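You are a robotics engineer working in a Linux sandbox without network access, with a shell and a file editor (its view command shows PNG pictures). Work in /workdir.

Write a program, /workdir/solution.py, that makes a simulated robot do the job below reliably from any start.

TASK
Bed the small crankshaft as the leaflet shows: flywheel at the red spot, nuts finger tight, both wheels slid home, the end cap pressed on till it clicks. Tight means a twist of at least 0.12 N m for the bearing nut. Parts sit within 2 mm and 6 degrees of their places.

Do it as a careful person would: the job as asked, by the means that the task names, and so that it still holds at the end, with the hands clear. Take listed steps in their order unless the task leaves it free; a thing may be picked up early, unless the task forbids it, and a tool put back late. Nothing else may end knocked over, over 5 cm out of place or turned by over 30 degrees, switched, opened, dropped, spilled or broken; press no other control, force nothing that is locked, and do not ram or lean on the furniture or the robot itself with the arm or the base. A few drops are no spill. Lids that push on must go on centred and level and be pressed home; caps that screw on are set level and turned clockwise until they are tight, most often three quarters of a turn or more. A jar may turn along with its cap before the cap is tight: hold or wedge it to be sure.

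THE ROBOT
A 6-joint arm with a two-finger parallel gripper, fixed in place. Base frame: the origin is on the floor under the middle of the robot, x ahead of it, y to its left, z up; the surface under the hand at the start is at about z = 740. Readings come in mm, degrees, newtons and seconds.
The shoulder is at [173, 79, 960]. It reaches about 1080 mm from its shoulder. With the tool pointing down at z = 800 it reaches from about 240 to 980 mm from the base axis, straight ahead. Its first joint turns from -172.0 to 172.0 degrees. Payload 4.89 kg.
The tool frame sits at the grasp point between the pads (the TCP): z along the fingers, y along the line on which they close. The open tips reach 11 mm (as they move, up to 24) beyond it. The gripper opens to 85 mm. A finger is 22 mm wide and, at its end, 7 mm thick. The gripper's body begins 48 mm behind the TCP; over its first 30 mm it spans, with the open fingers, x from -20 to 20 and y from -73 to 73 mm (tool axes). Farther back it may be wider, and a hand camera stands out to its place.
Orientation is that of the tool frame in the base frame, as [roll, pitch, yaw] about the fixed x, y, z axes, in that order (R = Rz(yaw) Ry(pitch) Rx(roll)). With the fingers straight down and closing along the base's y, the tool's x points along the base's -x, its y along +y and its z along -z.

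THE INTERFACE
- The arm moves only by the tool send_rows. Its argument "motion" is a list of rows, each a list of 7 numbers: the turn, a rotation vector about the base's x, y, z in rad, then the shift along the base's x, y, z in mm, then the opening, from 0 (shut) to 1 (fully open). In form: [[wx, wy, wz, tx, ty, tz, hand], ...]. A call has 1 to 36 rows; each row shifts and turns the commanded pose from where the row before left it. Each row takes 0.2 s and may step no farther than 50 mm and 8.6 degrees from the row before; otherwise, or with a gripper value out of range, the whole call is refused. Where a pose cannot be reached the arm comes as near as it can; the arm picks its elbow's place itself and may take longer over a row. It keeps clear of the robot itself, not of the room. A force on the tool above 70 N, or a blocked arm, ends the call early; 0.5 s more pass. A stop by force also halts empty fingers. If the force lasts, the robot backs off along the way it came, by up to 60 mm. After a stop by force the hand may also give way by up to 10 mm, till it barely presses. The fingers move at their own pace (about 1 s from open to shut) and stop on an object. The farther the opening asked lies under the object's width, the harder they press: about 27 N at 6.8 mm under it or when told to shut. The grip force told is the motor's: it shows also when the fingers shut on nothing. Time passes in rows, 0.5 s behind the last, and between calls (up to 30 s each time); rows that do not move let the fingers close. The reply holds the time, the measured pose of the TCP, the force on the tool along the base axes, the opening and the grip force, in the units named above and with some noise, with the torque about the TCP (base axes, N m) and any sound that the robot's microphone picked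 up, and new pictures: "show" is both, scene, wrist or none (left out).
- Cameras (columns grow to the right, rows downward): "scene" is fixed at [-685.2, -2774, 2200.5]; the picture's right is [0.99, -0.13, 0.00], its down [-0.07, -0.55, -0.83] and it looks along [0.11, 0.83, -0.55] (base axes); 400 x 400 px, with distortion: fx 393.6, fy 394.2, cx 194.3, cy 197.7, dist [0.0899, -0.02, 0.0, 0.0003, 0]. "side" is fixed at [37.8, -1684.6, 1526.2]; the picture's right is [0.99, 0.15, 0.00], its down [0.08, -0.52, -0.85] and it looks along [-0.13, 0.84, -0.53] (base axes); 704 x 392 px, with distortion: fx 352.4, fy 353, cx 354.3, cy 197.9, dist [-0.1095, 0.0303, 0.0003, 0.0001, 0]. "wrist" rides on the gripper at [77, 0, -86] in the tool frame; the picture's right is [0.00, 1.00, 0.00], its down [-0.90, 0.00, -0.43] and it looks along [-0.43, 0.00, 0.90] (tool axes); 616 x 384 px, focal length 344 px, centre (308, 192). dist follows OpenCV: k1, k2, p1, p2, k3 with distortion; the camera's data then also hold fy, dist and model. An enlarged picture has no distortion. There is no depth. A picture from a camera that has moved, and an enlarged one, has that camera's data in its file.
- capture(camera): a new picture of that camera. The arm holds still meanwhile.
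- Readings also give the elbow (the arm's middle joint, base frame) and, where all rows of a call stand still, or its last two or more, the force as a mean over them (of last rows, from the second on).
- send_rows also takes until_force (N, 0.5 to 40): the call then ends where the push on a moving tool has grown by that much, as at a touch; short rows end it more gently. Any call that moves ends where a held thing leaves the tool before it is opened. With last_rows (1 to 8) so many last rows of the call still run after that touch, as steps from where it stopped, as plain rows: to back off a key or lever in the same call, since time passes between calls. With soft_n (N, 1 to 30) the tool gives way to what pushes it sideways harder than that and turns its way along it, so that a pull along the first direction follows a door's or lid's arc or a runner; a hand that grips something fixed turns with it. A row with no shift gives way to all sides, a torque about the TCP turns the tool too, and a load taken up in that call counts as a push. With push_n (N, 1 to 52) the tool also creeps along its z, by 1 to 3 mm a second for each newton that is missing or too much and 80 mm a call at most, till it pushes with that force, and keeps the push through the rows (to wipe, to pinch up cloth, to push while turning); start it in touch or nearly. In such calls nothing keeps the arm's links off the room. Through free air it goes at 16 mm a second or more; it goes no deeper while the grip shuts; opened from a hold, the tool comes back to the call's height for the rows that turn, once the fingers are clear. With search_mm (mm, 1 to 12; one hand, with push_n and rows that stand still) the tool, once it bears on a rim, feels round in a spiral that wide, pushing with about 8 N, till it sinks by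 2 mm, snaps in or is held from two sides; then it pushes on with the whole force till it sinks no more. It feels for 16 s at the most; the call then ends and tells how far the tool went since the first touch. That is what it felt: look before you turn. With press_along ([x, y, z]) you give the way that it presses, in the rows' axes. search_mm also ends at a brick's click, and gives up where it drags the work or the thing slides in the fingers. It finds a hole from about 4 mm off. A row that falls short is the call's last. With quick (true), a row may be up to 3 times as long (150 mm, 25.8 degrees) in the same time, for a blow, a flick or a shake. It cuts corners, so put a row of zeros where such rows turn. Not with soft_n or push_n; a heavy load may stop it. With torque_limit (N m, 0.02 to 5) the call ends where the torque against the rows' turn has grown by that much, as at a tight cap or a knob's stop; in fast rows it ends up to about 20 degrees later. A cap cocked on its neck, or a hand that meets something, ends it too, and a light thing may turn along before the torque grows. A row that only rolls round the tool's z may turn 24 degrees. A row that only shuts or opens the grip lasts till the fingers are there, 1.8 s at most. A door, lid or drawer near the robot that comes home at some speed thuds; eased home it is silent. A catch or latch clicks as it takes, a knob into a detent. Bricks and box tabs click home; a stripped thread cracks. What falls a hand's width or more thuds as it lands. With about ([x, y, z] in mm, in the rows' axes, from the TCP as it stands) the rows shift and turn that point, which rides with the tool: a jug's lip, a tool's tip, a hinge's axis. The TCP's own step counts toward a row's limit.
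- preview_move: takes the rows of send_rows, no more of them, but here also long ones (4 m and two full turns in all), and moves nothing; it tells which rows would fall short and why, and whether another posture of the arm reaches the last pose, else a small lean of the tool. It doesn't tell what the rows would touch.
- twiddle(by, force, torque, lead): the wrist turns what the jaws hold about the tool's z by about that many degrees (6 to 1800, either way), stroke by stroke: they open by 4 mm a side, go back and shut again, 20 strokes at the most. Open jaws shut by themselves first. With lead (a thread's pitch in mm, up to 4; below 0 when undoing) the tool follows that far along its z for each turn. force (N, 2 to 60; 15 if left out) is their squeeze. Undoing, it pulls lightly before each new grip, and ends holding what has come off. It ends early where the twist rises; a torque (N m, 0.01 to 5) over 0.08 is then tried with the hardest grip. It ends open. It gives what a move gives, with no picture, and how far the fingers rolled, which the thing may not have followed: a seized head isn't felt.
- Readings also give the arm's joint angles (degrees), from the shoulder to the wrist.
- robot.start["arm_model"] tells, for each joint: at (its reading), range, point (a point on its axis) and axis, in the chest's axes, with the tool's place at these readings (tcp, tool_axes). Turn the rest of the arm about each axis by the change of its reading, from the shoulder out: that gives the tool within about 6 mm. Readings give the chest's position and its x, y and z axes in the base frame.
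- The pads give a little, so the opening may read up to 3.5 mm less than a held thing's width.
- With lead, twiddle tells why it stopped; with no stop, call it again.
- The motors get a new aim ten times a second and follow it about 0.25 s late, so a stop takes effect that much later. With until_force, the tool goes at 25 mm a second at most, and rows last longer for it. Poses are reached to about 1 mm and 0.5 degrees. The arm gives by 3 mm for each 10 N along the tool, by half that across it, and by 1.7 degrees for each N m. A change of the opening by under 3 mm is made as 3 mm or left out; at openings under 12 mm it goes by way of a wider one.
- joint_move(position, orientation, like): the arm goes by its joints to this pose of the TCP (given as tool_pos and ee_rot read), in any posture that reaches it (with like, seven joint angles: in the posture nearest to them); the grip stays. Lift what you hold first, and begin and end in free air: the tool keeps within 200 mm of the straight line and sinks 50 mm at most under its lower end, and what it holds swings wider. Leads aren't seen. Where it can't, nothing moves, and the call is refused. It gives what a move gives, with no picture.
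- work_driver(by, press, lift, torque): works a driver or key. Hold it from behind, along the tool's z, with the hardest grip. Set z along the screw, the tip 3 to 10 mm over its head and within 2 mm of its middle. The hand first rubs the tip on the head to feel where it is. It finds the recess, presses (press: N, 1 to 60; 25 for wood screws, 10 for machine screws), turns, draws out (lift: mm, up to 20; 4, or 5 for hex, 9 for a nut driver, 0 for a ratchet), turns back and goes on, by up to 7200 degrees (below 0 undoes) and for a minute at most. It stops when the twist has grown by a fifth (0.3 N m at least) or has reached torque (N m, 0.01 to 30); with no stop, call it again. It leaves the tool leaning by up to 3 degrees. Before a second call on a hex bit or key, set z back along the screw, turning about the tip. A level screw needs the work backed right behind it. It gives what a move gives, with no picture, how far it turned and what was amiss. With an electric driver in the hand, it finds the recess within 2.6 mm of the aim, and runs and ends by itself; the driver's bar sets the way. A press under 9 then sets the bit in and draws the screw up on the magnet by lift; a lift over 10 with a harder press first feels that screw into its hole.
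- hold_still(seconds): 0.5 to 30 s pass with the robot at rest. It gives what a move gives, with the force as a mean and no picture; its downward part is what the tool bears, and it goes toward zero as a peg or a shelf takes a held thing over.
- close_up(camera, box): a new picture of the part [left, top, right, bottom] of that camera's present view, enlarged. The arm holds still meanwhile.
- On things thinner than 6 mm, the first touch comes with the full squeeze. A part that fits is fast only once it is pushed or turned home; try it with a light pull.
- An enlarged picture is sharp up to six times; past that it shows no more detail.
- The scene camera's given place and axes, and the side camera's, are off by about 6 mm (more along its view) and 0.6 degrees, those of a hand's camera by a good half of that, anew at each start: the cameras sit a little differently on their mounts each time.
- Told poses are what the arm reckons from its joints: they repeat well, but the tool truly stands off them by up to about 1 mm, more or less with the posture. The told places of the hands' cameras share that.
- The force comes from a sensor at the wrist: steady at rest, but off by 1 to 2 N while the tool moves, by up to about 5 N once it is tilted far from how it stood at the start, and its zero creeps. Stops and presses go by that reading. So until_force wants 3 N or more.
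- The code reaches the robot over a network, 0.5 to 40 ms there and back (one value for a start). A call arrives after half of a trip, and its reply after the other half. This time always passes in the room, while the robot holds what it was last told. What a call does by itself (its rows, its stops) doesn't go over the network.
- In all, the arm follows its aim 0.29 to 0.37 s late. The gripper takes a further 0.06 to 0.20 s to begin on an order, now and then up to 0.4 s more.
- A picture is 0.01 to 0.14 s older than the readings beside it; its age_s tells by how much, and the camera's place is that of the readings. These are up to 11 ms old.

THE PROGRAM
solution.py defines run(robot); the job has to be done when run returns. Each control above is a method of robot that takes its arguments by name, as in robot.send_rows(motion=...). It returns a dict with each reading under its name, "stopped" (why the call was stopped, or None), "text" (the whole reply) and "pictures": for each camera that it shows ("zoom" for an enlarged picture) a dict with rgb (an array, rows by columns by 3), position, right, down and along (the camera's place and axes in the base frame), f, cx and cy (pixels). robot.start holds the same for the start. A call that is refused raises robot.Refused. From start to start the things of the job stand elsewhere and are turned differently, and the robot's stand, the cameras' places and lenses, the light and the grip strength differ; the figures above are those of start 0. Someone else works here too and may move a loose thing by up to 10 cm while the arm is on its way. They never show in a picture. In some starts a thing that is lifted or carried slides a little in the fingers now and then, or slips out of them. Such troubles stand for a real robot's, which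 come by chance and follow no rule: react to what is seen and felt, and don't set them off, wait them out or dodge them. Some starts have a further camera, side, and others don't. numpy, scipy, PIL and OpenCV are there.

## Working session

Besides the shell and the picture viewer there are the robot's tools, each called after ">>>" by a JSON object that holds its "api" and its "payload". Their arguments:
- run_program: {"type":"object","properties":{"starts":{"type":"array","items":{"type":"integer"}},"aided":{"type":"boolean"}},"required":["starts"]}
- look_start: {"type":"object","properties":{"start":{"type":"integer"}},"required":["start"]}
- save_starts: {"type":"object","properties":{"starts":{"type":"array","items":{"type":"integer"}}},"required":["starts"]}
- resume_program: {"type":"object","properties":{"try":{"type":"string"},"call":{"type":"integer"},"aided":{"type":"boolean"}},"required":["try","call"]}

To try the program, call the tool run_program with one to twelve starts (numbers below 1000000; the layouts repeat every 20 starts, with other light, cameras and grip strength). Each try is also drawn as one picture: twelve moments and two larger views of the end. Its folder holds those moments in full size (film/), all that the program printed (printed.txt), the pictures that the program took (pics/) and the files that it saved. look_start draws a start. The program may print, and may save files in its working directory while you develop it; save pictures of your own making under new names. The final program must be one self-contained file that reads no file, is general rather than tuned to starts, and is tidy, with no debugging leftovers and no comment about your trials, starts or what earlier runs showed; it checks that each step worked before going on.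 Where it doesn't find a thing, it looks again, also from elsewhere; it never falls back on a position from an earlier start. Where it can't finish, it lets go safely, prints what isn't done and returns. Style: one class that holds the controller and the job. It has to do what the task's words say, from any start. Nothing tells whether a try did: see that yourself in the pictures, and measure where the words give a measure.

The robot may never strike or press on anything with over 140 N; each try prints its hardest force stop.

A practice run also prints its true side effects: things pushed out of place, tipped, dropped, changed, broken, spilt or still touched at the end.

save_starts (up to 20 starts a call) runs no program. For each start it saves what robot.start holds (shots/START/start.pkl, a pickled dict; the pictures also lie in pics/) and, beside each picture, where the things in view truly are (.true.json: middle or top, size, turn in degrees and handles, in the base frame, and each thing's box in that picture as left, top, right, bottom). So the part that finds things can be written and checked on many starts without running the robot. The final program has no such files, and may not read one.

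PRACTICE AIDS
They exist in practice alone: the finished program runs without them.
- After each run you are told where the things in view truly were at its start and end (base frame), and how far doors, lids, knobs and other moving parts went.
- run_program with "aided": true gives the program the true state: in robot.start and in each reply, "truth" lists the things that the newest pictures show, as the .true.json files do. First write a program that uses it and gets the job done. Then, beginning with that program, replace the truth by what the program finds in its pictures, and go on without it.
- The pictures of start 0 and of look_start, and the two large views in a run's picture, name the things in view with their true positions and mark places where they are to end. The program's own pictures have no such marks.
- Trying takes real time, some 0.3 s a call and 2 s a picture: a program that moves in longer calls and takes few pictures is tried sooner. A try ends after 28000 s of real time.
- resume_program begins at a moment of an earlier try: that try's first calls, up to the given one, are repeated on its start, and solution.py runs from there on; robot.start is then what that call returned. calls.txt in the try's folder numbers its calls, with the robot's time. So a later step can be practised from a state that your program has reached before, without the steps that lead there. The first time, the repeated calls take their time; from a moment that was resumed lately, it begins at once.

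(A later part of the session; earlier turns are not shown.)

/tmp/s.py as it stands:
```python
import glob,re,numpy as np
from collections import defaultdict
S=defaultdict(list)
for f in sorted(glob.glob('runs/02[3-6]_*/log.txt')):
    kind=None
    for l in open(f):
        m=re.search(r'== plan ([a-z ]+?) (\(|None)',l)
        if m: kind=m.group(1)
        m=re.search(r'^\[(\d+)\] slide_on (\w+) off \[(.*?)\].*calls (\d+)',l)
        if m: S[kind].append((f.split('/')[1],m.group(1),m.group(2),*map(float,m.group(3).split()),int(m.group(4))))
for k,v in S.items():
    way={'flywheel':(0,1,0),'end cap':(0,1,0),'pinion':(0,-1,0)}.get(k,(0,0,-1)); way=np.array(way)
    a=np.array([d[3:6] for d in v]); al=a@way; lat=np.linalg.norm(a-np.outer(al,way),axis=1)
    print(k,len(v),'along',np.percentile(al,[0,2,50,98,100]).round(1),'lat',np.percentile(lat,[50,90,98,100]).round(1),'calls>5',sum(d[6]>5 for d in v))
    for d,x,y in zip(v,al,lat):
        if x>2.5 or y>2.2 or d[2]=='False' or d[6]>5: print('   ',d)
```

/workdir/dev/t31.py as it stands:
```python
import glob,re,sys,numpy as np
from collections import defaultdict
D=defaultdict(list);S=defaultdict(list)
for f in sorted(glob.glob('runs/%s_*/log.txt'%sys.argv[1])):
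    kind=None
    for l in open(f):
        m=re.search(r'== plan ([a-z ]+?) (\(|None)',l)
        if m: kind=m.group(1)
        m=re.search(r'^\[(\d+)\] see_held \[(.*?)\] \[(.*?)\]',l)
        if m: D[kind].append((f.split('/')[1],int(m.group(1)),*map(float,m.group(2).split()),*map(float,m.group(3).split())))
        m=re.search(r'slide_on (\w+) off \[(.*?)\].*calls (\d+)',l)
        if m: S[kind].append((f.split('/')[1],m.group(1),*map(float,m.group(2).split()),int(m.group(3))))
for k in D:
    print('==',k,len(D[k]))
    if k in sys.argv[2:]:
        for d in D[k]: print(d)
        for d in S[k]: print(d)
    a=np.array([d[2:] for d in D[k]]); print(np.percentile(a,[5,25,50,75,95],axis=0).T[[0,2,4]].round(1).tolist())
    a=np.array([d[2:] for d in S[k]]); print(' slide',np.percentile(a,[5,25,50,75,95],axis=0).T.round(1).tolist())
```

>>> {"api": "run_program", "payload": {"starts": [112,113,114,115,116,117,118,119,120,121,122,123]}}

```text
start 112: the program ran to its end; ended at 1287 s after 445 calls; force stops 0; side effects: none; picture: runs/027_start112/film.png
truly, at the start (base frame, mm): 
truly, at the end (base frame, mm): small crankshaft middle [434.0, -496.0, 805.0], turned 135.0 degrees; half bearing middle [403.0, -530.0, 806.0], turned 45.0 degrees; half bearing middle [403.0, -531.0, 824.0], turned -135.0 degrees; bearing keep middle [403.0, -530.0, 838.0], turned -45.0 degrees; wick oiler middle [403.0, -530.0, 848.0], turned 178.0 degrees; half bearing middle [474.0, -459.0, 806.0], turned 45.0 degrees; half bearing middle [474.0, -459.0, 824.0], turned -135.0 degrees; bearing keep middle [474.0, -460.0, 838.0], turned -45.0 degrees; wick oiler middle [474.0, -460.0, 848.0], turned 121.0 degrees; flywheel middle [381.0, -552.0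, 814.0], turned 35.0 degrees; road pinion middle [495.0, -439.0, 814.0], turned -156.0 degrees; bearing nut middle [493.0, -479.0, 848.0], turned -174.0 degrees; bearing nut middle [384.0, -511.0, 848.0], turned 36.0 degrees; bearing nut middle [422.0, -549.0, 848.0], turned 178.0 degrees; bearing nut middle [455.0, -441.0, 848.0], turned 120.0 degrees; end cap middle [365.0, -568.0, 814.0], turned -44.0 degrees
The crankshaft is bedded, with all parts on.
drops 0 moved 0 plans 16 offerF 0 slideF 0

start 113: the program ran to its end; ended at 1480 s after 499 calls; force stops 0; side effects: none; picture: runs/027_start113/film.png
truly, at the start (base frame, mm): small crankshaft middle [730.0, -293.0, 774.0], turned 180.0 degrees; half bearing middle [495.0, -370.0, 749.0], turned -89.0 degrees; half bearing middle [575.0, -79.0, 749.0], turned -123.0 degrees; bearing keep middle [430.0, -274.0, 745.0], turned 152.0 degrees; half bearing middle [670.0, -107.0, 749.0], turned 109.0 degrees; half bearing middle [734.0, -48.0, 749.0], turned -61.0 degrees; bearing keep middle [756.0, 104.0, 745.0], turned 0.0 degrees; flywheel middle [615.0, -514.0, 801.0], turned 90.0 degrees; road pinion middle [740.0, 35.0, 784.0], turned -90.0 degrees; bearing nut middle [806.0, -233.0, 745.0], turned -116.0 degrees; bearing nut middle [815.0, -288.0, 745.0], turned -146.0 degrees; bearing nut middle [777.0, -459.0, 745.0], turned -135.0 degrees; bearing nut middle [729.0, -520.0, 745.0], turned -78.0 degrees; end cap middle [745.0, -502.0, 784.0], turned 90.0 degrees
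truly, at the end (base frame, mm): small crankshaft middle [609.0, -294.0, 805.0], turned 180.0 degrees; half bearing middle [610.0, -340.0, 806.0], turned -90.0 degrees; half bearing middle [610.0, -340.0, 824.0], turned -90.0 degrees; bearing keep middle [610.0, -340.0, 838.0], turned -179.0 degrees; wick oiler middle [610.0, -340.0, 848.0], turned 169.0 degrees; half bearing middle [610.0, -240.0, 806.0], turned 90.0 degrees; half bearing middle [610.0, -240.0, 824.0], turned -90.0 degrees; bearing keep middle [610.0, -240.0, 838.0], turned 0.0 degrees; wick oiler middle [610.0, -240.0, 848.0], turned -158.0 degrees; flywheel middle [610.0, -370.0, 814.0], turned 51.0 degrees; road pinion middle [610.0, -211.0, 814.0], turned -180.0 degrees; bearing nut middle [583.0, -340.0, 848.0], turned 65.0 degrees; bearing nut middle [637.0, -240.0, 848.0], turned -129.0 degrees; bearing nut middle [637.0, -340.0, 848.0], turned -75.0 degrees; bearing nut middle [583.0, -240.0, 848.0], turned 179.0 degrees; leaflet middle [958.0, -222.0, 873.0], turned -90.0 degrees
The crankshaft is bedded, with all parts on.
drops 1 moved 0 plans 20 offerF 1 slideF 0

start 114: the program ran to its end; ended at 1246 s after 422 calls; force stops 0; side effects: none; picture: runs/027_start114/film.png
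truly, at the start (base frame, mm): 
truly, at the end (base frame, mm): small crankshaft middle [608.0, -244.0, 805.0], turned -180.0 degrees; half bearing middle [610.0, -290.0, 806.0], turned -90.0 degrees; half bearing middle [610.0, -290.0, 824.0], turned -90.0 degrees; bearing keep middle [610.0, -289.0, 838.0], turned -180.0 degrees; wick oiler middle [610.0, -190.0, 848.0], turned 143.0 degrees; half bearing middle [610.0, -189.0, 806.0], turned 90.0 degrees; half bearing middle [610.0, -189.0, 824.0], turned -90.0 degrees; bearing keep middle [610.0, -190.0, 838.0], turned -180.0 degrees; wick oiler middle [610.0, -289.0, 848.0], turned -71.0 degrees; flywheel middle [610.0, -320.0, 814.0], turned 67.0 degrees; road pinion middle [610.0, -161.0, 814.0], turned -151.0 degrees; bearing nut middle [583.0, -290.0, 848.0], turned 172.0 degrees; bearing nut middle [583.0, -190.0, 848.0], turned 43.0 degrees; bearing nut middle [637.0, -290.0, 848.0], turned -76.0 degrees; bearing nut middle [637.0, -190.0, 848.0], turned 112.0 degrees; leaflet middle [946.0, -266.0, 873.0], turned -93.0 degrees
The crankshaft is bedded, with all parts on.
drops 0 moved 0 plans 16 offerF 0 slideF 0

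start 115: the program ran to its end; ended at 1316 s after 449 calls; force stops 0; side effects: none; picture: runs/027_start115/film.png
truly, at the start (base frame, mm): 
truly, at the end (base frame, mm): small crankshaft middle [608.0, -194.0, 805.0], turned 180.0 degrees; half bearing middle [610.0, -139.0, 806.0], turned -90.0 degrees; half bearing middle [610.0, -240.0, 824.0], turned -90.0 degrees; bearing keep middle [610.0, -240.0, 838.0], turned 180.0 degrees; wick oiler middle [610.0, -139.0, 848.0], turned 4.0 degrees; half bearing middle [610.0, -240.0, 806.0], turned -90.0 degrees; half bearing middle [610.0, -139.0, 824.0], turned -90.0 degrees; bearing keep middle [610.0, -139.0, 838.0], turned 0.0 degrees; wick oiler middle [610.0, -239.0, 848.0], turned -169.0 degrees; flywheel middle [610.0, -270.0, 814.0], turned 17.0 degrees; road pinion middle [610.0, -111.0, 814.0], turned -1.0 degrees; bearing nut middle [583.0, -240.0, 848.0], turned 115.0 degrees; bearing nut middle [637.0, -140.0, 848.0], turned -125.0 degrees; bearing nut middle [637.0, -240.0, 848.0], turned -73.0 degrees; bearing nut middle [583.0, -140.0, 848.0], turned -133.0 degrees; end cap middle [610.0, -293.0, 814.0], turned 179.0 degrees
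The crankshaft is bedded, with all parts on.
drops 0 moved 1 plans 17 offerF 0 slideF 1

start 116: the program ran to its end; ended at 1487 s after 523 calls; force stops 0; side effects: none; picture: runs/027_start116/film.png
truly, at the start (base frame, mm): small crankshaft middle [730.0, 7.0, 774.0], turned -180.0 degrees; half bearing middle [684.0, -43.0, 749.0], turned 177.0 degrees; half bearing middle [655.0, 182.0, 749.0], turned -115.0 degrees; bearing keep middle [804.0, 364.0, 745.0], turned 79.0 degrees; wick oiler middle [752.0, 279.0, 754.0], turned 125.0 degrees; half bearing middle [714.0, 229.0, 749.0], turned -113.0 degrees; bearing keep middle [705.0, 358.0, 745.0], turned 84.0 degrees; flywheel middle [615.0, -214.0, 801.0], turned 90.0 degrees; bearing nut middle [793.0, 16.0, 745.0], turned -99.0 degrees; bearing nut middle [796.0, -46.0, 745.0], turned -87.0 degrees; bearing nut middle [815.0, -198.0, 745.0], turned 74.0 degrees; end cap middle [745.0, -202.0, 784.0], turned 90.0 degrees
truly, at the end (base frame, mm): small crankshaft middle [608.0, 6.0, 805.0], turned 180.0 degrees; half bearing middle [610.0, 61.0, 806.0], turned -90.0 degrees; half bearing middle [610.0, -40.0, 824.0], turned -90.0 degrees; bearing keep middle [610.0, 60.0, 838.0], turned 0.0 degrees; wick oiler middle [609.0, 60.0, 848.0], turned 20.0 degrees; half bearing middle [610.0, -40.0, 806.0], turned 90.0 degrees; half bearing middle [610.0, 61.0, 824.0], turned -90.0 degrees; bearing keep middle [610.0, -40.0, 838.0], turned 0.0 degrees; wick oiler middle [610.0, -39.0, 848.0], turned -142.0 degrees; flywheel middle [610.0, -70.0, 814.0], turned 128.0 degrees; road pinion middle [610.0, 89.0, 814.0], turned -174.0 degrees; bearing nut middle [637.0, -40.0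, 848.0], turned -18.0 degrees; bearing nut middle [583.0, -40.0, 848.0], turned -129.0 degrees; bearing nut middle [637.0, 60.0, 848.0], turned -130.0 degrees; bearing nut middle [583.0, 60.0, 848.0], turned 42.0 degrees; leaflet middle [950.0, -11.0, 873.0], turned -88.0 degrees
The crankshaft is bedded, with all parts on.
drops 3 moved 0 plans 20 offerF 2 slideF 0

start 117: the program ran to its end; ended at 1425 s after 475 calls; force stops 0; side effects: none; picture: runs/027_start117/film.png
truly, at the start (base frame, mm): small crankshaft middle [680.0, -93.0, 774.0], turned -180.0 degrees; half bearing middle [424.0, -119.0, 749.0], turned 13.0 degrees; half bearing middle [484.0, 112.0, 749.0], turned -96.0 degrees; bearing keep middle [587.0, 313.0, 745.0], turned 5.0 degrees; half bearing middle [796.0, 200.0, 749.0], turned -98.0 degrees; half bearing middle [503.0, 165.0, 749.0], turned -86.0 degrees; bearing keep middle [736.0, 103.0, 745.0], turned -68.0 degrees; wick oiler middle [746.0, 177.0, 754.0], turned -52.0 degrees; flywheel middle [565.0, -314.0, 801.0], turned 90.0 degrees; road pinion middle [690.0, 235.0, 784.0], turned -90.0 degrees; bearing nut middle [737.0, 25.0, 745.0], turned -122.0 degrees; bearing nut middle [741.0, -79.0, 745.0], turned -39.0 degrees; bearing nut middle [662.0, -217.0, 745.0], turned -176.0 degrees; end cap middle [695.0, -302.0, 784.0], turned 90.0 degrees; leaflet middle [891.0, -93.0, 873.0], turned -90.0 degrees
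truly, at the end (base frame, mm): small crankshaft middle [558.0, -94.0, 805.0], turned 180.0 degrees; half bearing middle [560.0, -140.0, 806.0], turned 90.0 degrees; half bearing middle [560.0, -140.0, 824.0], turned -90.0 degrees; bearing keep middle [560.0, -140.0, 838.0], turned 0.0 degrees; wick oiler middle [560.0, -140.0, 848.0], turned -13.0 degrees; half bearing middle [560.0, -39.0, 806.0], turned 90.0 degrees; half bearing middle [560.0, -39.0, 824.0], turned -90.0 degrees; bearing keep middle [560.0, -40.0, 838.0], turned 0.0 degrees; wick oiler middle [559.0, -40.0, 848.0], turned -68.0 degrees; flywheel middle [560.0, -170.0, 814.0], turned 162.0 degrees; road pinion middle [560.0, -11.0, 814.0], turned -1.0 degrees; bearing nut middle [587.0, -140.0, 848.0], turned -137.0 degrees; bearing nut middle [587.0, -40.0, 848.0], turned -68.0 degrees; bearing nut middle [533.0, -140.0, 848.0], turned 29.0 degrees; bearing nut middle [533.0, -40.0, 848.0], turned 105.0 degrees; end cap middle [560.0, -193.0, 814.0], turned 180.0 degrees
The crankshaft is bedded, with all parts on.
drops 0 moved 1 plans 19 offerF 0 slideF 0

start 118: the program ran to its end; ended at 1486 s after 552 calls; force stops 0; side effects: none; picture: runs/027_start118/film.png
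truly, at the start (base frame, mm): 
truly, at the end (base frame, mm): small crankshaft middle [560.0, -94.0, 805.0], turned 180.0 degrees; half bearing middle [560.0, -140.0, 806.0], turned 90.0 degrees; half bearing middle [560.0, -39.0, 824.0], turned -90.0 degrees; bearing keep middle [560.0, -40.0, 838.0], turned 0.0 degrees; wick oiler middle [559.0, -140.0, 848.0], turned -52.0 degrees; half bearing middle [560.0, -39.0, 806.0], turned 90.0 degrees; half bearing middle [560.0, -140.0, 824.0], turned -90.0 degrees; bearing keep middle [560.0, -140.0, 838.0], turned -180.0 degrees; wick oiler middle [559.0, -40.0, 848.0], turned 122.0 degrees; flywheel middle [560.0, -170.0, 814.0], turned 171.0 degrees; road pinion middle [560.0, -11.0, 814.0], turned -180.0 degrees; bearing nut middle [587.0, -140.0, 848.0], turned -133.0 degrees; bearing nut middle [587.0, -40.0, 848.0], turned 54.0 degrees; bearing nut middle [533.0, -140.0, 848.0], turned -64.0 degrees; bearing nut middle [533.0, -40.0, 848.0], turned -73.0 degrees; end cap middle [560.0, -193.0, 815.0], turned 178.0 degrees
The crankshaft is bedded, with all parts on.
drops 3 moved 2 plans 24 offerF 1 slideF 0

start 119: the program ran to its end; ended at 1402 s after 482 calls; force stops 0; side effects: none; picture: runs/027_start119/film.png
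truly, at the start (base frame, mm): 
truly, at the end (base frame, mm): small crankshaft middle [659.0, -94.0, 805.0], turned 179.0 degrees; half bearing middle [660.0, -140.0, 806.0], turned -90.0 degrees; half bearing middle [660.0, -40.0, 824.0], turned -90.0 degrees; bearing keep middle [660.0, -140.0, 838.0], turned 180.0 degrees; wick oiler middle [660.0, -140.0, 848.0], turned -3.0 degrees; half bearing middle [660.0, -40.0, 806.0], turned -90.0 degrees; half bearing middle [660.0, -140.0, 824.0], turned -90.0 degrees; bearing keep middle [660.0, -40.0, 838.0], turned 180.0 degrees; wick oiler middle [660.0, -40.0, 848.0], turned -144.0 degrees; flywheel middle [660.0, -171.0, 814.0], turned 170.0 degrees; road pinion middle [660.0, -10.0, 814.0], turned -179.0 degrees; bearing nut middle [633.0, -140.0, 848.0], turned 55.0 degrees; bearing nut middle [687.0, -140.0, 848.0], turned -133.0 degrees; bearing nut middle [687.0, -40.0, 848.0], turned -142.0 degrees; bearing nut middle [633.0, -40.0, 848.0], turned -133.0 degrees; end cap middle [660.0, -194.0, 815.0], turned 178.0 degrees
The crankshaft is bedded, with all parts on.
drops 0 moved 2 plans 18 offerF 0 slideF 0

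start 120: the program ran to its end; ended at 1262 s after 434 calls; force stops 0; side effects: none; picture: runs/027_start120/film.png
truly, at the start (base frame, mm): small crankshaft middle [680.0, -143.0, 774.0], turned 180.0 degrees; half bearing middle [684.0, 274.0, 749.0], turned -148.0 degrees; half bearing middle [585.0, 41.0, 749.0], turned -106.0 degrees; bearing keep middle [732.0, -7.0, 745.0], turned -84.0 degrees; wick oiler middle [539.0, 68.0, 754.0], turned 166.0 degrees; half bearing middle [449.0, -40.0, 749.0], turned 35.0 degrees; half bearing middle [471.0, 157.0, 749.0], turned -65.0 degrees; bearing keep middle [321.0, 37.0, 745.0], turned 30.0 degrees; wick oiler middle [745.0, 154.0, 754.0], turned -22.0 degrees; flywheel middle [565.0, -364.0, 801.0], turned 90.0 degrees; road pinion middle [690.0, 185.0, 784.0], turned -90.0 degrees; bearing nut middle [767.0, -126.0, 745.0], turned -13.0 degrees; bearing nut middle [758.0, -205.0, 745.0], turned -59.0 degrees; end cap middle [695.0, -352.0, 784.0], turned 90.0 degrees
truly, at the end (base frame, mm): small crankshaft middle [558.0, -144.0, 805.0], turned 180.0 degrees; half bearing middle [560.0, -90.0, 806.0], turned -90.0 degrees; half bearing middle [560.0, -190.0, 824.0], turned -90.0 degrees; bearing keep middle [560.0, -190.0, 838.0], turned 0.0 degrees; wick oiler middle [560.0, -190.0, 848.0], turned 152.0 degrees; half bearing middle [560.0, -190.0, 806.0], turned 90.0 degrees; half bearing middle [560.0, -90.0, 824.0], turned -90.0 degrees; bearing keep middle [560.0, -90.0, 838.0], turned 0.0 degrees; wick oiler middle [560.0, -89.0, 848.0], turned -51.0 degrees; flywheel middle [560.0, -220.0, 814.0], turned 67.0 degrees; road pinion middle [560.0, -61.0, 814.0],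 turned -178.0 degrees; bearing nut middle [587.0, -190.0, 848.0], turned -15.0 degrees; bearing nut middle [587.0, -90.0, 848.0], turned 114.0 degrees; bearing nut middle [533.0, -190.0, 848.0], turned -66.0 degrees; bearing nut middle [533.0, -90.0, 848.0], turned 165.0 degrees; end cap middle [560.0, -244.0, 814.0], turned 178.0 degrees
The crankshaft is bedded, with all parts on.
drops 0 moved 0 plans 16 offerF 0 slideF 0

start 121: the program ran to its end; ended at 1378 s after 449 calls; force stops 0; side effects: none; picture: runs/027_start121/film.png
truly, at the start (base frame, mm): small crankshaft middle [780.0, -143.0, 774.0], turned 180.0 degrees; half bearing middle [850.0, 232.0, 749.0], turned -126.0 degrees; half bearing middle [698.0, 44.0, 749.0], turned -99.0 degrees; bearing keep middle [844.0, 26.0, 745.0], turned 65.0 degrees; wick oiler middle [726.0, -90.0, 754.0], turned -21.0 degrees; half bearing middle [791.0, 252.0, 749.0], turned -85.0 degrees; half bearing middle [559.0, 148.0, 749.0], turned -72.0 degrees; bearing keep middle [873.0, 129.0, 745.0], turned -28.0 degrees; wick oiler middle [552.0, 23.0, 754.0], turned 114.0 degrees; flywheel middle [665.0, -364.0, 801.0], turned 90.0 degrees; road pinion middle [790.0, 185.0, 784.0], turned -90.0 degrees; bearing nut middle [830.0, -88.0, 745.0], turned 86.0 degrees; bearing nut middle [853.0, -151.0, 745.0], turned 52.0 degrees; end cap middle [795.0, -352.0, 784.0], turned 90.0 degrees
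truly, at the end (base frame, mm): small crankshaft middle [658.0, -144.0, 805.0], turned -180.0 degrees; half bearing middle [660.0, -190.0, 806.0], turned -90.0 degrees; half bearing middle [660.0, -190.0, 824.0], turned -90.0 degrees; bearing keep middle [660.0, -90.0, 838.0], turned 0.0 degrees; wick oiler middle [660.0, -90.0, 848.0], turned -28.0 degrees; half bearing middle [660.0, -90.0, 806.0], turned -90.0 degrees; half bearing middle [660.0, -90.0, 824.0], turned -90.0 degrees; bearing keep middle [660.0, -190.0, 838.0], turned 0.0 degrees; wick oiler middle [660.0, -190.0, 848.0], turned 99.0 degrees; flywheel middle [660.0, -220.0, 814.0], turned 58.0 degrees; road pinion middle [660.0, -61.0, 814.0], turned -180.0 degrees; bearing nut middle [687.0, -90.0, 848.0], turned 111.0 degrees; bearing nut middle [633.0, -190.0, 848.0], turned 50.0 degrees; bearing nut middle [687.0, -190.0, 848.0], turned -107.0 degrees; bearing nut middle [633.0, -90.0, 848.0], turned -77.0 degrees; end cap middle [661.0, -244.0, 814.0], turned 2.0 degrees
The crankshaft is bedded, with all parts on.
drops 0 moved 0 plans 18 offerF 0 slideF 0

start 122: the program ran to its end; ended at 1284 s after 434 calls; force stops 0; side effects: none; picture: runs/027_start122/film.png
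truly, at the start (base frame, mm): 
truly, at the end (base frame, mm): small crankshaft middle [567.0, 293.0, 805.0], turned -135.0 degrees; half bearing middle [530.0, 333.0, 806.0], turned -45.0 degrees; half bearing middle [601.0, 261.0, 824.0], turned -45.0 degrees; bearing keep middle [530.0, 332.0, 838.0], turned -135.0 degrees; wick oiler middle [601.0, 261.0, 848.0], turned -18.0 degrees; half bearing middle [601.0, 261.0, 806.0], turned -45.0 degrees; half bearing middle [530.0, 332.0, 824.0], turned -45.0 degrees; bearing keep middle [601.0, 262.0, 838.0], turned -135.0 degrees; wick oiler middle [530.0, 333.0, 848.0], turned -135.0 degrees; flywheel middle [623.0, 240.0, 814.0], turned 83.0 degrees; road pinion middle [510.0, 353.0, 814.0], turned -129.0 degrees; bearing nut middle [549.0, 351.0, 848.0], turned 96.0 degrees; bearing nut middle [620.0, 281.0, 848.0], turned 149.0 degrees; bearing nut middle [582.0, 243.0, 848.0], turned 36.0 degrees; bearing nut middle [511.0, 313.0, 848.0], turned 153.0 degrees; end cap middle [639.0, 224.0, 814.0], turned -136.0 degrees
The crankshaft is bedded, with all parts on.
drops 0 moved 0 plans 16 offerF 0 slideF 0

start 123: the program ran to its end; ended at 1506 s after 561 calls; force stops 0; side effects: none; picture: runs/027_start123/film.png
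truly, at the start (base frame, mm): 
truly, at the end (base frame, mm): small crankshaft middle [638.0, 222.0, 805.0], turned -135.0 degrees; half bearing middle [672.0, 190.0, 806.0], turned 135.0 degrees; half bearing middle [601.0, 262.0, 824.0], turned -45.0 degrees; bearing keep middle [672.0, 191.0, 838.0], turned -135.0 degrees; wick oiler middle [601.0, 262.0, 848.0], turned -136.0 degrees; half bearing middle [601.0, 262.0, 806.0], turned -45.0 degrees; half bearing middle [672.0, 190.0, 824.0], turned -45.0 degrees; bearing keep middle [601.0, 262.0, 838.0], turned -135.0 degrees; wick oiler middle [671.0, 191.0, 848.0], turned -178.0 degrees; flywheel middle [693.0, 169.0, 814.0], turned 123.0 degrees; road pinion middle [581.0, 282.0, 814.0], turned -135.0 degrees; bearing nut middle [582.0, 243.0, 848.0], turned -148.0 degrees; bearing nut middle [620.0, 281.0, 848.0], turned -81.0 degrees; bearing nut middle [653.0, 172.0, 848.0], turned 160.0 degrees; bearing nut middle [691.0, 210.0, 848.0], turned -89.0 degrees; end cap middle [709.0, 153.0, 814.0], turned -136.0 degrees
The crankshaft is bedded, with all parts on.
drops 3 moved 1 plans 20 offerF 2 slideF 0
```

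```bash
cd /workdir; for r in 112 113 114 115 116 117 118 119 120 121 122 123; do echo "== $r: $(grep -h inspect runs/027_start$r/log.txt | awk '{printf "%s ", ($3=="short")?$4:$3}') | $(grep -h 'press_cap' runs/027_start$r/log.txt | cut -c1-60 | tr '\n' ';')"; done; sed 's/027/027/' /tmp/s.py | sed 's/02\[3-6\]/027/' > /tmp/s2.py; python /tmp/s2.py; grep -h -B6 -A8 "slide_on False" runs/027_start115/log.txt | cut -c1-180
```

```text
== 112: 0.1 -0.2 -0.5 0.2 0.9 0.8 -0.4 -0.9 0.2 0.6 -1.2 0.4 -0.1 -2.1 -1.8 -1.5  | [413] press_cap None  snap [-0.5, -105.6, 91.3];
== 113: 0.2 0.4 -0.5 0.1 0.3 -0.0 -0.5 0.3 -0.9 -0.8 -0.9 -0.6 -0.6 -2.2 -1.8 -1.9  | [471] press_cap None  snap [-0.6, -106.6, 91.3];
== 114: 0.8 -0.3 0.2 -0.5 1.1 0.3 0.5 0.5 -1.0 0.8 0.4 1.0 1.0 -2.1 -1.2 -1.9  | [394] press_cap None  snap [-0.3, -106.1, 91.7];
== 115: 0.4 0.3 0.4 -0.1 0.4 0.2 -1.1 0.3 0.4 0.5 -0.9 0.8 0.3 -1.8 -1.4 -2.0  | [417] press_cap None  snap [-0.2, -105.3, 91.5];
== 116: -0.2 -0.1 0.0 -0.4 0.3 0.5 -0.8 0.2 -0.8 -0.9 -1.2 0.6 0.4 -2.1 -1.5 -2.0  | [491] press_cap None  snap [-0.4, -106.0, 92.3];
== 117: 0.1 0.3 0.4 0.2 0.2 0.4 -1.2 -1.0 0.2 0.5 0.6 0.8 -0.4 -2.0 -1.7 -2.2  | [445] press_cap None  snap [-0.4, -106.0, 91.1];
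== 118: 0.5 0.1 0.5 0.4 0.3 0.6 0.3 0.2 -1.3 0.4 0.2 0.7 0.4 -2.0 -1.9 -1.3  | [521] press_cap None  snap [0.3, -107.3, 92.6];
== 119: 0.4 0.4 0.5 -0.3 -0.3 -0.2 0.2 -0.8 -1.2 -0.6 0.5 0.0 0.7 -2.0 -1.9 -1.5  | [450] press_cap None  snap [-0.3, -105.9, 91.5];
== 120: -0.1 -0.1 0.4 -0.1 0.2 0.2 -0.4 -0.9 0.3 0.5 -0.9 -0.3 -0.2 -2.1 -1.6 -2.2  | [405] press_cap None stopped in row 10: the force on the too;
== 121: 0.2 -0.1 -0.4 -0.1 0.1 -0.3 -0.6 0.6 0.3 0.3 -0.8 1.0 1.0 -2.0 -1.9 -2.2  | [417] press_cap None  snap [0.2, -106.3, 91.8];
== 122: 0.1 0.1 -0.3 -0.7 1.0 -0.3 -0.3 -0.9 0.5 -0.9 -0.8 0.7 0.4 -2.1 -2.0 -2.0  | [403] press_cap None  snap [-0.2, -106.9, 91.5];
== 123: -0.4 0.3 0.0 0.0 0.9 0.4 1.1 0.3 0.2 -0.8 0.5 0.2 0.8 -1.8 -1.6 -1.9  | [418] press_cap None  snap [-0.4, -107.0, 91.8];
half bearing 48 along [-2.2 -1.1  0.2  0.7  0.7] lat [0.4 0.8 0.9 1. ] calls>5 0
crankshaft 12 along [-0.5 -0.5 -0.2  0.6  0.7] lat [0.5 0.9 0.9 0.9] calls>5 0
keep 24 along [-1.  -0.4  1.   3.3  4. ] lat [0.7 1.5 2.  2.2] calls>5 2
    ('027_start115', '204', 'True', 2.2, -0.4, -4.0, 7)
    ('027_start122', '218', 'True', -0.8, 0.4, -0.4, 7)
nut 48 along [-3.3 -2.6 -1.4 -0.6 -0.5] lat [0.3 0.5 0.7 0.7] calls>5 0
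oiler 24 along [-0.7 -0.6  0.3  1.1  1.3] lat [0.4 0.9 1.1 1.1] calls>5 1
    ('027_start122', '352', 'True', 1.1, 0.2, -1.3, 7)
flywheel 13 along [-41.  -31.3   0.8   1.7   1.7] lat [0.8 1.2 2.1 2.4] calls>5 1
    ('027_start115', '382', 'False', 2.1, -41.0, -1.1, 9)
end cap 12 along [1.2 1.2 1.6 2.5 2.7] lat [0.4 0.6 0.6 0.6] calls>5 0
    ('027_start116', '491', 'True', -0.2, 2.7, -0.6, 4)
pinion 12 along [1.4 1.5 2.2 2.7 2.7] lat [0.2 0.5 0.6 0.6] calls>5 0
    ('027_start112', '438', 'True', -0.1, -2.7, 0.0, 4)
    ('027_start115', '442', 'True', -0.0, -2.7, -0.0, 4)
    ('027_start116', '515', 'True', 0.1, -2.7, -0.5, 4)
[360] == plan flywheel ([4.6, -224.1, 61.4, 0.1, -0.0, -0.0], 'cost 0.2', 'in_hand', [0.0, -0.0, 54.0, 180.0, -0.0, 180.0], 28) 
[363] still_there True [0.2, -0.7, 0.2, -0.1, -0.0, 0.1]
[368] take None   [4.9, -261.2, 115.7]
[372] see_held [-0.1  0.1  2.5] [-0.1  3.  -0. ] w 15.7
[373] base_in_view [-0.5, -0.1, 0.5, 0.1]
[373] offer [-3.1, -90.2, 132.1, -179.9, 3.0, -179.9]
[382] slide_on False off [  2.1 -41.   -1.1] F [ 0.  0. -4.] calls 9 None
[384] see_held [-0.4  0.2 -2. ] [-0.1  0.   0. ] w 15.7
[385] base_in_view [-0.8, -0.1, 0.4, 0.1]
[385] offer [-3.7, -90.2, 130.0, -179.9, 3.0, -179.9]
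[388] slide_on True off [ 0.7  1.4 -0.4] F [-0. -3. -4.] calls 3 None
[395] push_home None   [0.0, -124.3, 92.9]
[399] base_in_view [-0.4, -0.2, 0.3, -0.0]
[399] inspect short -1.8 [0.0, -78.2, 75.0, 0.1, -0.0, 1.1]
[399] == plan end cap ([134.5, -212.4, 44.0, -0.1, -0.0, -0.0], 'cost 2.2', 'in_hand', [-3.0, -0.0, 17.2, -90.0, 0.0, 172.5], 34) 
```

```bash
cd /workdir; for r in 113 115 116 117 118 119 121 123; do echo == $r; grep -h -E "lose|ASIDE|search_|remap|map_parts|still_there False|plan .* None" runs/027_start$r/log.txt | tail -n +2 | cut -c1-170; done
```

```text
== 113
[74] !! lose half bearing [ 61. 183. 121.] DROP
[83] map_parts [('half', [60.3, 173.6, 13.1, -165.5, 0.0, 90.0])]
[83] search_space []
[107] == plan half bearing ([60.3, 173.6, 13.1, -165.5, 0.0, 90.0], 'cost 9.3', 'in_hand', [4.9, 0.0, 27.9, -90.0, 0.0, -135.0], 45) ASIDE
[304] == plan nut ([166.6, -169.0, 5.6, 45.5, -0.0, -0.0], 'cost 2.7', 'in_hand', [-3.3, -0.0, 23.6, 30.9, 13.0, -172.4], 29) ASIDE
[341] == plan nut ([118.7, -230.2, 5.6, 42.4, -0.0, -0.0], 'cost 4.9', 'in_hand', [3.9, -0.0, 21.7, -0.0, -7.5, 180.0], 31.5) ASIDE
== 115
[66] still_there False [0.0, -0.0, 0.0, 0.0, 0.0, 0.0]
[66] !! lose half bearing [109. 200.   9.] not held
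[74] map_parts [('half', [202.6, 187.3, 8.4, 34.1, -0.0, -0.0])]
[74] search_space []
== 116
[87] == plan half bearing ([74.0, -53.4, 8.5, 86.8, 0.0, -0.0], 'cost 8.6', 'in_hand', [3.0, -0.0, 23.4, 90.0, 0.0, 172.5], 45) ASIDE
[204] !! lose keep [169. 301. 161.] DROP
[213] map_parts [('keep', [186.9, 319.5, 4.5, 74.2, 0.0, -0.0]), ('unkn', [339.4, 154.8, -0.0, -0.1, -0.0, -0.0])]
[213] search_space []
[314] !! lose nut [156.  70. 161.] DROP
[323] map_parts [('nut', [209.2, 126.1, 5.6, 11.3, -0.0, -0.0])]
[323] search_space []
[330] !! lose nut [ 204. -209.   53.] DROP
[357] search_space [('nut', [203.9, -208.7, 5.0, -47.5, -0.5, 1.6])]
[357] search_space []
[357] search_space []
[357] map_parts []
[357] search_table [('nut', [203.9, -208.7, 5.0, -47.5, -0.5, 1.6])]
[357] search_space []
== 117
[99] still_there False [0.0, 0.0, 0.0, -0.0, 0.0, -0.0]
[99] !! lose half bearing [236. 290.   8.] not held
[108] map_parts [('half', [293.1, 240.1, 8.7, 169.1, 0.0, 0.0]), ('unkn', [341.6, 158.1, 0.0, 0.1, -0.0, -0.0])]
[108] search_space []
[108] == plan half bearing ([293.1, 240.1, 8.7, 169.1, 0.0, 0.0], 'cost 7.1', 'in_hand', [-6.4, 0.0, 20.2, -90.0, 0.0, 165.0], 45) ASIDE
[323] == plan nut ([164.7, -222.6, 5.6, 40.0, -0.0, -0.0], 'cost 1.5', 'in_hand', [-0.6, -0.0, 22.6, 90.0, 0.0, 165.0], 29) ASIDE
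== 118
[66] still_there False [-0.0, -0.0, 0.0, -0.0, 0.0, 0.0]
[66] !! lose half bearing [ 70. 360.   9.] not held
[74] map_parts [('half', [39.6, 420.6, 9.3, 66.2, 0.0, -0.0]), ('unkn', [281.9, 194.7, 0.0, 0.0, -0.0, -0.0])]
[74] search_space []
[110] !! lose half bearing [ 45. 102. 187.] DROP
[119] map_parts [('half', [-5.4, 154.5, 16.1, 0.0, 90.0, 44.3]), ('unkn', [-1.1, 203.3, -0.0, 0.0, -0.0, -0.0])]
[119] search_space []
[119] == plan half bearing ([-5.4, 154.5, 16.1, 0.0, 90.0, 44.3], 'cost 5.4', 'in_hand', [7.7, -0.0, 27.5, -180.0, -75.0, -180.0], 40) ASIDE
[136] == plan half bearing ([-164.0, 424.0, 16.5, 0.0, 90.0, -0.0], 'cost 3.5', 'in_hand', [-0.0, 0.0, 25.4, 180.0, -45.0, 180.0], 40) ASIDE
[176] still_there False [0.0, 0.0, -0.0, 0.0, 0.0, -0.0]
[176] !! lose crankshaft [120.  -0.  44.] not held
[197] map_parts []
[197] search_table []
[203] search_space [('cran', [120.9, -0.1, 43.4, 0.1, 8.8, 0.1])]
[203] search_space []
[302] !! lose keep [169. 420.  53.] DROP
[311] map_parts [('keep', [168.0, 419.7, 4.9, 65.4, 0.0, -0.0]), ('unkn', [156.1, 612.8, -0.0, 0.0, -0.0, -0.0])]
[311] search_space []
[386] !! lose nut [214. 166.  54.] DROP
[394] map_parts [('nut', [213.4, 166.1, 5.5, 32.3, -0.0, -0.0])]
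[394] search_space []
== 119
[75] still_there False [0.0, 0.0, 0.0, 0.0, 0.0, -0.0]
[75] !! lose half bearing [-213.  309.    9.] not held
[83] map_parts [('half', [-143.9, 293.2, 8.6, 42.9, -0.0, -0.0]), ('unkn', [-366.4, 271.3, -0.0, -0.1, -0.0, -0.0])]
[83] search_space []
[128] still_there False [0.0, 0.0, 0.0, 0.0, 0.0, 0.0]
[128] !! lose crankshaft [120.  -0.  44.] not held
[154] search_space [('cran', [120.9, -0.2, 42.9, 0.1, 8.1, 0.1])]
[154] map_parts []
[154] search_table [('cran', [120.9, -0.2, 42.9, 0.1, 8.1, 0.1])]
[154] search_space []
[154] search_space []
== 121
[290] == plan nut ([97.6, -179.2, 5.6, 57.0, 0.0, -0.0], 'cost 4.8', 'in_hand', [-3.9, 0.0, 21.7, 119.8, -3.7, -173.5], 31.5) ASIDE
== 123
[96] still_there False [0.0, 0.0, 0.0, 0.0, 0.0, 0.0]
[96] !! lose half bearing [ 84. 390.   9.] not held
[104] map_parts [('half', [109.6, 445.2, 8.7, 101.4, 0.0, -0.0]), ('unkn', [296.9, 220.1, 0.0, -44.9, -0.0, 0.0])]
[104] search_space []
[436] !! lose pinion [  0. 139. 116.] DROP
[465] search_space [('pini', [-67.9, 246.8, 12.0, -72.0, 1.3, 89.7])]
[465] search_space []
[465] search_space []
[465] search_space []
[465] map_parts []
[465] search_table [('pini', [-67.9, 246.8, 12.0, -72.0, 1.3, 89.7])]
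[465] search_space []
[465] search_space []
[473] !! lose pinion [-58. 239. 109.] DROP
[501] search_space [('pini', [-72.8, 215.1, 15.7, -11.7, 2.6, -149.4])]
[501] search_space []
[501] search_space []
[501] search_space []
[501] search_space []
[501] map_parts []
[501] search_table [('pini', [-72.8, 215.1, 15.7, -11.7, 2.6, -149.4])]
[501] search_space []
[501] search_space []
[510] !! lose pinion [-76. 196.  56.] DROP
[537] search_space [('pini', [-77.5, 205.6, 16.1, 9.1, 19.9, -145.4])]
[537] search_space []
[537] search_space []
[537] search_space []
[537] map_parts []
[537] search_table [('pini', [-77.5, 205.6, 16.1, 9.1, 19.9, -145.4])]
[537] search_space []
[537] search_space []
```

```bash
cd /workdir; sed -n '/^\[4[2-9][0-9]\]\|^\[5[0-9][0-9]\]/p' runs/027_start123/log.txt | grep -v "search_space \[\]\|map_parts \[\]\|novelties" | cut -c1-200; python dev/t31.py 027 flywheel crankshaft | cut -c1-160 | grep -v True; cat dev/rp.py
```

```text
[425] base_in_view [-0.5, -0.3, 0.6, 0.0]
[425] inspect short -1.6 [-0.0, -101.4, 75.0, 0.1, -0.0, 1.2]
[425] == plan pinion ([129.8, 323.8, 44.2, 1.0, -0.0, -0.0], 'cost 1.9', 'in_hand', [-13.0, 0.0, 16.9, 90.0, 0.0, -180.0], 32) 
[428] still_there True [0.4, -0.2, 0.4, -0.9, 0.0, -0.0]
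[433] take None  snap [129.8, 372.6, 60.4]
[436] !! lose pinion [  0. 139. 116.] DROP
[437] offer False
[465] search_space [('pini', [-67.9, 246.8, 12.0, -72.0, 1.3, 89.7])]
[465] search_table [('pini', [-67.9, 246.8, 12.0, -72.0, 1.3, 89.7])]
[465] find_again None   [-91.2, 210.9, 116.1]
[465] == plan pinion ([-67.9, 246.8, 12.0, -72.0, 1.3, 89.7], 'cost 3.8', 'in_hand', [-9.0, 0.0, 26.3, -141.4, 36.8, -64.4], 32) 
[468] still_there True [0.0, 0.0, -0.3, 0.0, 0.0, -0.0]
[472] take None   [-58.6, 238.8, 91.9]
[473] !! lose pinion [-58. 239. 109.] DROP
[474] offer False
[501] search_space [('pini', [-72.8, 215.1, 15.7, -11.7, 2.6, -149.4])]
[501] search_table [('pini', [-72.8, 215.1, 15.7, -11.7, 2.6, -149.4])]
[501] find_again None  thud [-95.4, 182.3, 118.0]
[501] == plan pinion ([-72.8, 215.1, 15.7, -11.7, 2.6, -149.4], 'cost 4.8', 'in_hand', [15.7, 0.1, 17.1, 90.0, 0.0, 15.6], 32) 
[504] still_there True [0.0, 0.3, -0.1, -1.1, -0.7, -0.1]
[510] !! lose pinion [-76. 196.  56.] DROP
[510] take None stopped in row 5: the held thing left th thud [-75.6, 196.3, 83.8]
[537] search_space [('pini', [-77.5, 205.6, 16.1, 9.1, 19.9, -145.4])]
[537] search_table [('pini', [-77.5, 205.6, 16.1, 9.1, 19.9, -145.4])]
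[537] find_again None  thud [-99.8, 172.7, 118.2]
[537] == plan pinion ([-77.5, 205.6, 16.1, 9.1, 19.9, -145.4], 'cost 4.4', 'in_hand', [15.2, 0.5, 17.9, 85.4, -14.3, 18.2], 32) 
[541] still_there True [0.1, 0.3, -0.1, -0.4, -0.3, -0.2]
[545] take None  thud [-76.1, 185.7, 84.0]
[549] see_held [ 0.  -0.2  0.3] [0.  0.2 0. ] w 19.6
[550] base_in_view [-0.3, -0.4, 0.0, -0.0]
[550] offer [-0.0, 89.1, 97.4, -90.0, 17.8, -180.0]
[554] slide_on True off [ 0.  -1.4  0.1] F [-2.  1. -1.] calls 4 stopped in row 18: the force on the tool changed b
[560] base_in_view [-0.6, 0.4, 0.6, 0.0]
[560] inspect short -1.9 [-0.0, 78.1, 75.0, -0.5, 0.0, 0.2]
[560] set_down None   [37.1, 60.5, 174.5]
== half bearing 53
[[-0.3, -0.2, -0.1, 0.0, 0.1], [-0.7, -0.4, -0.3, -0.1, 0.2], [-2.1, -1.0, -0.7, -0.4, 0.4]]
 slide [[0.0, 0.2, 0.4, 0.6, 0.8], [-0.4, -0.1, 0.1, 0.2, 0.4], [-0.7, -0.4, -0.2, 0.3, 0.9], [3.0, 4.0, 4.0, 4.0, 4.0]]
== crankshaft 12
('027_start112', 128, 0.1, 0.0, -0.2, -0.0, 0.1, 0.0)
('027_start113', 162, 0.0, 0.0, 0.0, 0.0, 0.0, 0.1)
('027_start114', 119, 0.2, 0.1, -0.5, -0.0, 0.1, 0.1)
('027_start115', 131, -0.0, 0.0, -0.1, 0.0, -0.1, -0.1)
('027_start116', 139, 0.1, -0.1, -0.2, 0.0, 0.2, -0.1)
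('027_start117', 161, 0.1, -0.1, -0.1, 0.0, 0.1, -0.0)
('027_start118', 214, -0.3, -0.2, 0.2, 0.0, -0.5, -0.1)
('027_start119', 166, 0.1, -0.0, -0.3, -0.0, -0.2, -0.1)
('027_start120', 124, 0.0, 0.1, -0.4, 0.0, -0.1, -0.0)
('027_start121', 126, -0.0, 0.1, -0.0, 0.0, -0.1, 0.0)
('027_start122', 125, -0.0, -0.2, -0.4, 0.0, 0.0, -0.1)
('027_start123', 139, 0.0, 0.0, 0.1, 0.0, -0.0, 0.0)
[[-0.1, 0.0, 0.0, 0.1, 0.1], [-0.4, -0.3, -0.2, 0.0, 0.1], [-0.3, -0.1, 0.0, 0.1, 0.1]]
 slide [[-0.5, -0.1, 0.0, 0.2, 0.4], [-0.8, -0.5, -0.3, -0.0, 0.5], [-0.4, -0.0, 0.2, 0.3, 0.5], [3.1, 4.0, 4.0, 4.0, 4.0]]
== keep 24
[[-1.2, -0.6, -0.0, 0.0, 0.2], [-0.5, -0.2, -0.0, 0.7, 1.6], [-2.7, -0.6, -0.5, -0.2, 0.1]]
 slide [[-0.5, 0.0, 0.4, 0.7, 1.7], [-0.6, -0.2, 0.1, 0.4, 0.5], [-2.4, -1.6, -1.0, -0.6, -0.2], [3.0, 4.8, 5.0, 5.0, 6.7]]
== nut 52
[[-0.1, -0.1, 0.0, 0.0, 0.0], [-1.3, -1.0, -0.9, -0.7, -0.4], [-0.1, 0.0, 0.0, 0.1, 0.1]]
 slide [[-0.4, -0.1, 0.0, 0.1, 0.5], [-0.4, -0.1, -0.0, 0.1, 0.4], [0.7, 1.2, 1.4, 1.7, 2.2], [2.4, 4.0, 4.0, 4.0, 4.0]]
== oiler 24
[[-0.2, -0.1, -0.1, 0.0, 0.1], [-0.7, -0.4, -0.1, 0.1, 1.3], [-0.2, -0.2, -0.1, -0.1, -0.0]]
 slide [[-0.1, 0.2, 0.3, 0.6, 0.9], [-0.6, -0.3, -0.2, 0.0, 0.2], [-0.9, -0.6, -0.3, -0.0, 0.4], [2.2, 4.0, 4.0, 4.0, 4.0]]
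== flywheel 13
('027_start112', 377, -0.3, 0.1, 0.5, -0.0, 0.0, 0.0)
('027_start113', 434, 0.1, -0.0, 0.9, 0.0, -0.0, -0.0)
('027_start114', 358, 0.2, 0.0, 1.3, -0.0, 0.0, 0.0)
('027_start115', 372, -0.1, 0.1, 2.5, -0.1, 3.0, -0.0)
('027_start115', 384, -0.4, 0.2, -2.0, -0.1, 0.0, 0.0)
('027_start116', 456, 0.1, 0.1, 0.5, -0.1, 0.0, 0.0)
('027_start117', 412, 0.4, -0.1, 0.7, 0.0, 0.0, 0.0)
('027_start118', 487, 0.1, -0.0, 0.2, 0.0, -0.0, 0.0)
('027_start119', 416, 0.1, 0.0, 1.5, -0.0, 0.0, 0.0)
('027_start120', 368, -0.1, 0.0, 0.0, -0.1, 0.0, 0.0)
('027_start121', 381, -0.1, 0.1, 1.5, -0.0, 0.0, 0.0)
('027_start122', 367, -0.1, -0.1, 1.7, -0.0, -0.0, 0.0)
('027_start123', 384, -0.1, -0.2, 2.1, -0.0, 0.0, -0.0)
('027_start115', 'False', 2.1, -41.0, -1.1, 9)
[[-0.3, -0.1, -0.1, 0.1, 0.3], [-0.8, 0.5, 0.9, 1.5, 2.3], [0.0, 0.0, 0.0, 0.0, 1.2]]
 slide [[-0.2, -0.1, 0.2, 0.4, 1.3], [-16.8, 0.6, 0.8, 1.3, 1.6], [-1.1, -1.0, -0.7, -0.5, -0.4], [3.6, 4.0, 4.0, 4.0, 6.0]]
== end cap 12
[[-0.3, -0.2, -0.2, -0.2, -0.1], [-0.2, -0.2, -0.1, 0.1, 0.2], [-0.5, -0.5, -0.4, -0.3, -0.3]]
 slide [[-0.5, -0.2, -0.1, 0.0, 0.1], [1.2, 1.3, 1.6, 1.8, 2.3], [-0.5, -0.4, -0.2, -0.1, 0.1], [3.6, 4.0, 4.0, 4.0, 4.0]]
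== pinion 12
[[-0.3, -0.3, -0.2, -0.2, -0.1], [-0.9, -0.6, -0.4, -0.2, 0.4], [0.2, 0.2, 0.3, 0.3, 2.9]]
 slide [[-0.2, -0.1, -0.0, 0.1, 0.4], [-2.7, -2.6, -2.2, -1.9, -1.6], [-0.5, -0.1, 0.1, 0.1, 0.1], [3.1, 4.0, 4.0, 4.0, 4.0]]
import sys,pickle,time,glob,os
_src=''.join(open(f).read() for f in sorted(glob.glob('/workdir/src/[a-z]_*.py')))
_f=f'/tmp/core_{os.getpid()}.py'; open(_f,'w').write(_src); exec(compile(_src,_f,'exec'))
np.set_printoptions(precision=2,suppress=True,linewidth=170)
def recs(run):
    out=[]
    with open(glob.glob(f'/workdir/runs/*{run}/rec.pkl')[-1] if '/' not in run else run,'rb') as f:
        while True:
            try: out.append(pickle.load(f))
            except EOFError: return out
def dec(r):
    r=dict(r); r['pictures']={k:{**p,'rgb':cv2.imdecode(np.frombuffer(p['rgb'],np.uint8),1)} for k,p in r['pictures'].items()}; return r
class Fake:
    Refused=KeyError
    def __init__(s,run): s.R=recs(run); s.start=dec(s.R[0][2]); s.i=0
    def __getattr__(s,name):
        def call(**kw):
            s.i+=1
            if s.i>=len(s.R): raise EOFError('end of record')
            assert s.R[s.i][0]==name,(s.i,name,s.R[s.i][0]); return dec(s.R[s.i][2])
        return call
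def allviews(s,R):
    """call number -> view, with the fitter's present mount"""
    out={}; keep=s.reading
    for i,(n,kw,r) in enumerate(R):
        if 'tool_pos' in r: s.reading=r
        if i and r['pictures']: v=s.view_of(list(dec(r)['pictures'].values())[0]); v.w=s.reading['width']; out[i]=v
    s.reading=keep
    return out
def draw(v,things,others=(),k=1,col=(0,0,255)):
    im=cv2.resize(np.uint8(v.image),None,fx=k,fy=k)
    for t in things:
        o,px,n=visible_edges(v,t,others)
        for p in px: cv2.circle(im,tuple((((p+.5)*k-.5)*16).astype(int)),12,col,-1,cv2.LINE_AA,4)
    return im
def sheet(ims,f,cols=3):
    ims=list(ims)
    while len(ims)%cols: ims.append(ims[0]*0)
    cv2.imwrite(f,np.vstack([np.hstack(ims[i:i+cols]) for i in range(0,len(ims),cols)])[...,::-1])
def show(T): return np.r_[T[:3,3],Rotation.from_matrix(T[:3,:3]).as_euler('xyz',degrees=True)[::-1]]
RUNS=[os.path.basename(f) for f in sorted(glob.glob('/workdir/runs/01[456]_*'),key=lambda f:int(f.split('start')[1])%20)]
def loadmap(run):
    f=Fake(run); s=CrankshaftFitter(f); s.mount,T=pickle.load(open(f'/workdir/runs/{run}/map.pk','rb'))
    for kind,pose,part,solids in T:
        t=s.add(kind,STANDS[part][0] if kind=='stand' and part else SHAPES[kind] if kind in SHAPES else shape(solids,spacing=3 if kind=='unknown' else 5 if kind=='leaflet' else 12),pose)
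        if kind in STANDS: t.way_off=-pose[:3,:3]@WAYS_ON.get(kind,-Z)
    s.base=s.things[0]; s.table=s.base.pose[2,3]; s.f=f
    s.free_spots=[carry(s.base.pose,(x,y,0)) for x in range(-300,200,24) for y in range(-440,520,24)]
    return s
def nearest_view(V,t):
    return min(V,key=lambda v:norm(project(v,t.pose[:3,3])-np.array(v.image.shape[1::-1])/2))
def crop(im,v,t,k=1,r=110):
    c=((project(v,t.pose[:3,3])+.5)*k).astype(int); p=cv2.copyMakeBorder(im,r,r,r,r,cv2.BORDER_CONSTANT); return p[c[1]:c[1]+2*r,c[0]:c[0]+2*r]

def loadstate(run,n=None):
    """the fitter as it stood at the last state dump up to call n"""
    f=Fake(run); s=CrankshaftFitter(f); d=glob.glob(f'/workdir/runs/*{run}')[-1]
    ns=sorted(int(os.path.basename(p)[5:-3]) for p in glob.glob(d+'/state*.pk')); k=max(x for x in ns if n is None or x<=n)
    s.__dict__.update(pickle.load(open(f'{d}/state{k}.pk','rb'))); s.f=f; f.i=k
    s.reading=next(r for _,_,r in f.R[k::-1] if 'tool_pos' in r)
    for t in s.things:
        if t.kind in SHAPES: t.shape=SHAPES[t.kind]
    return s
```

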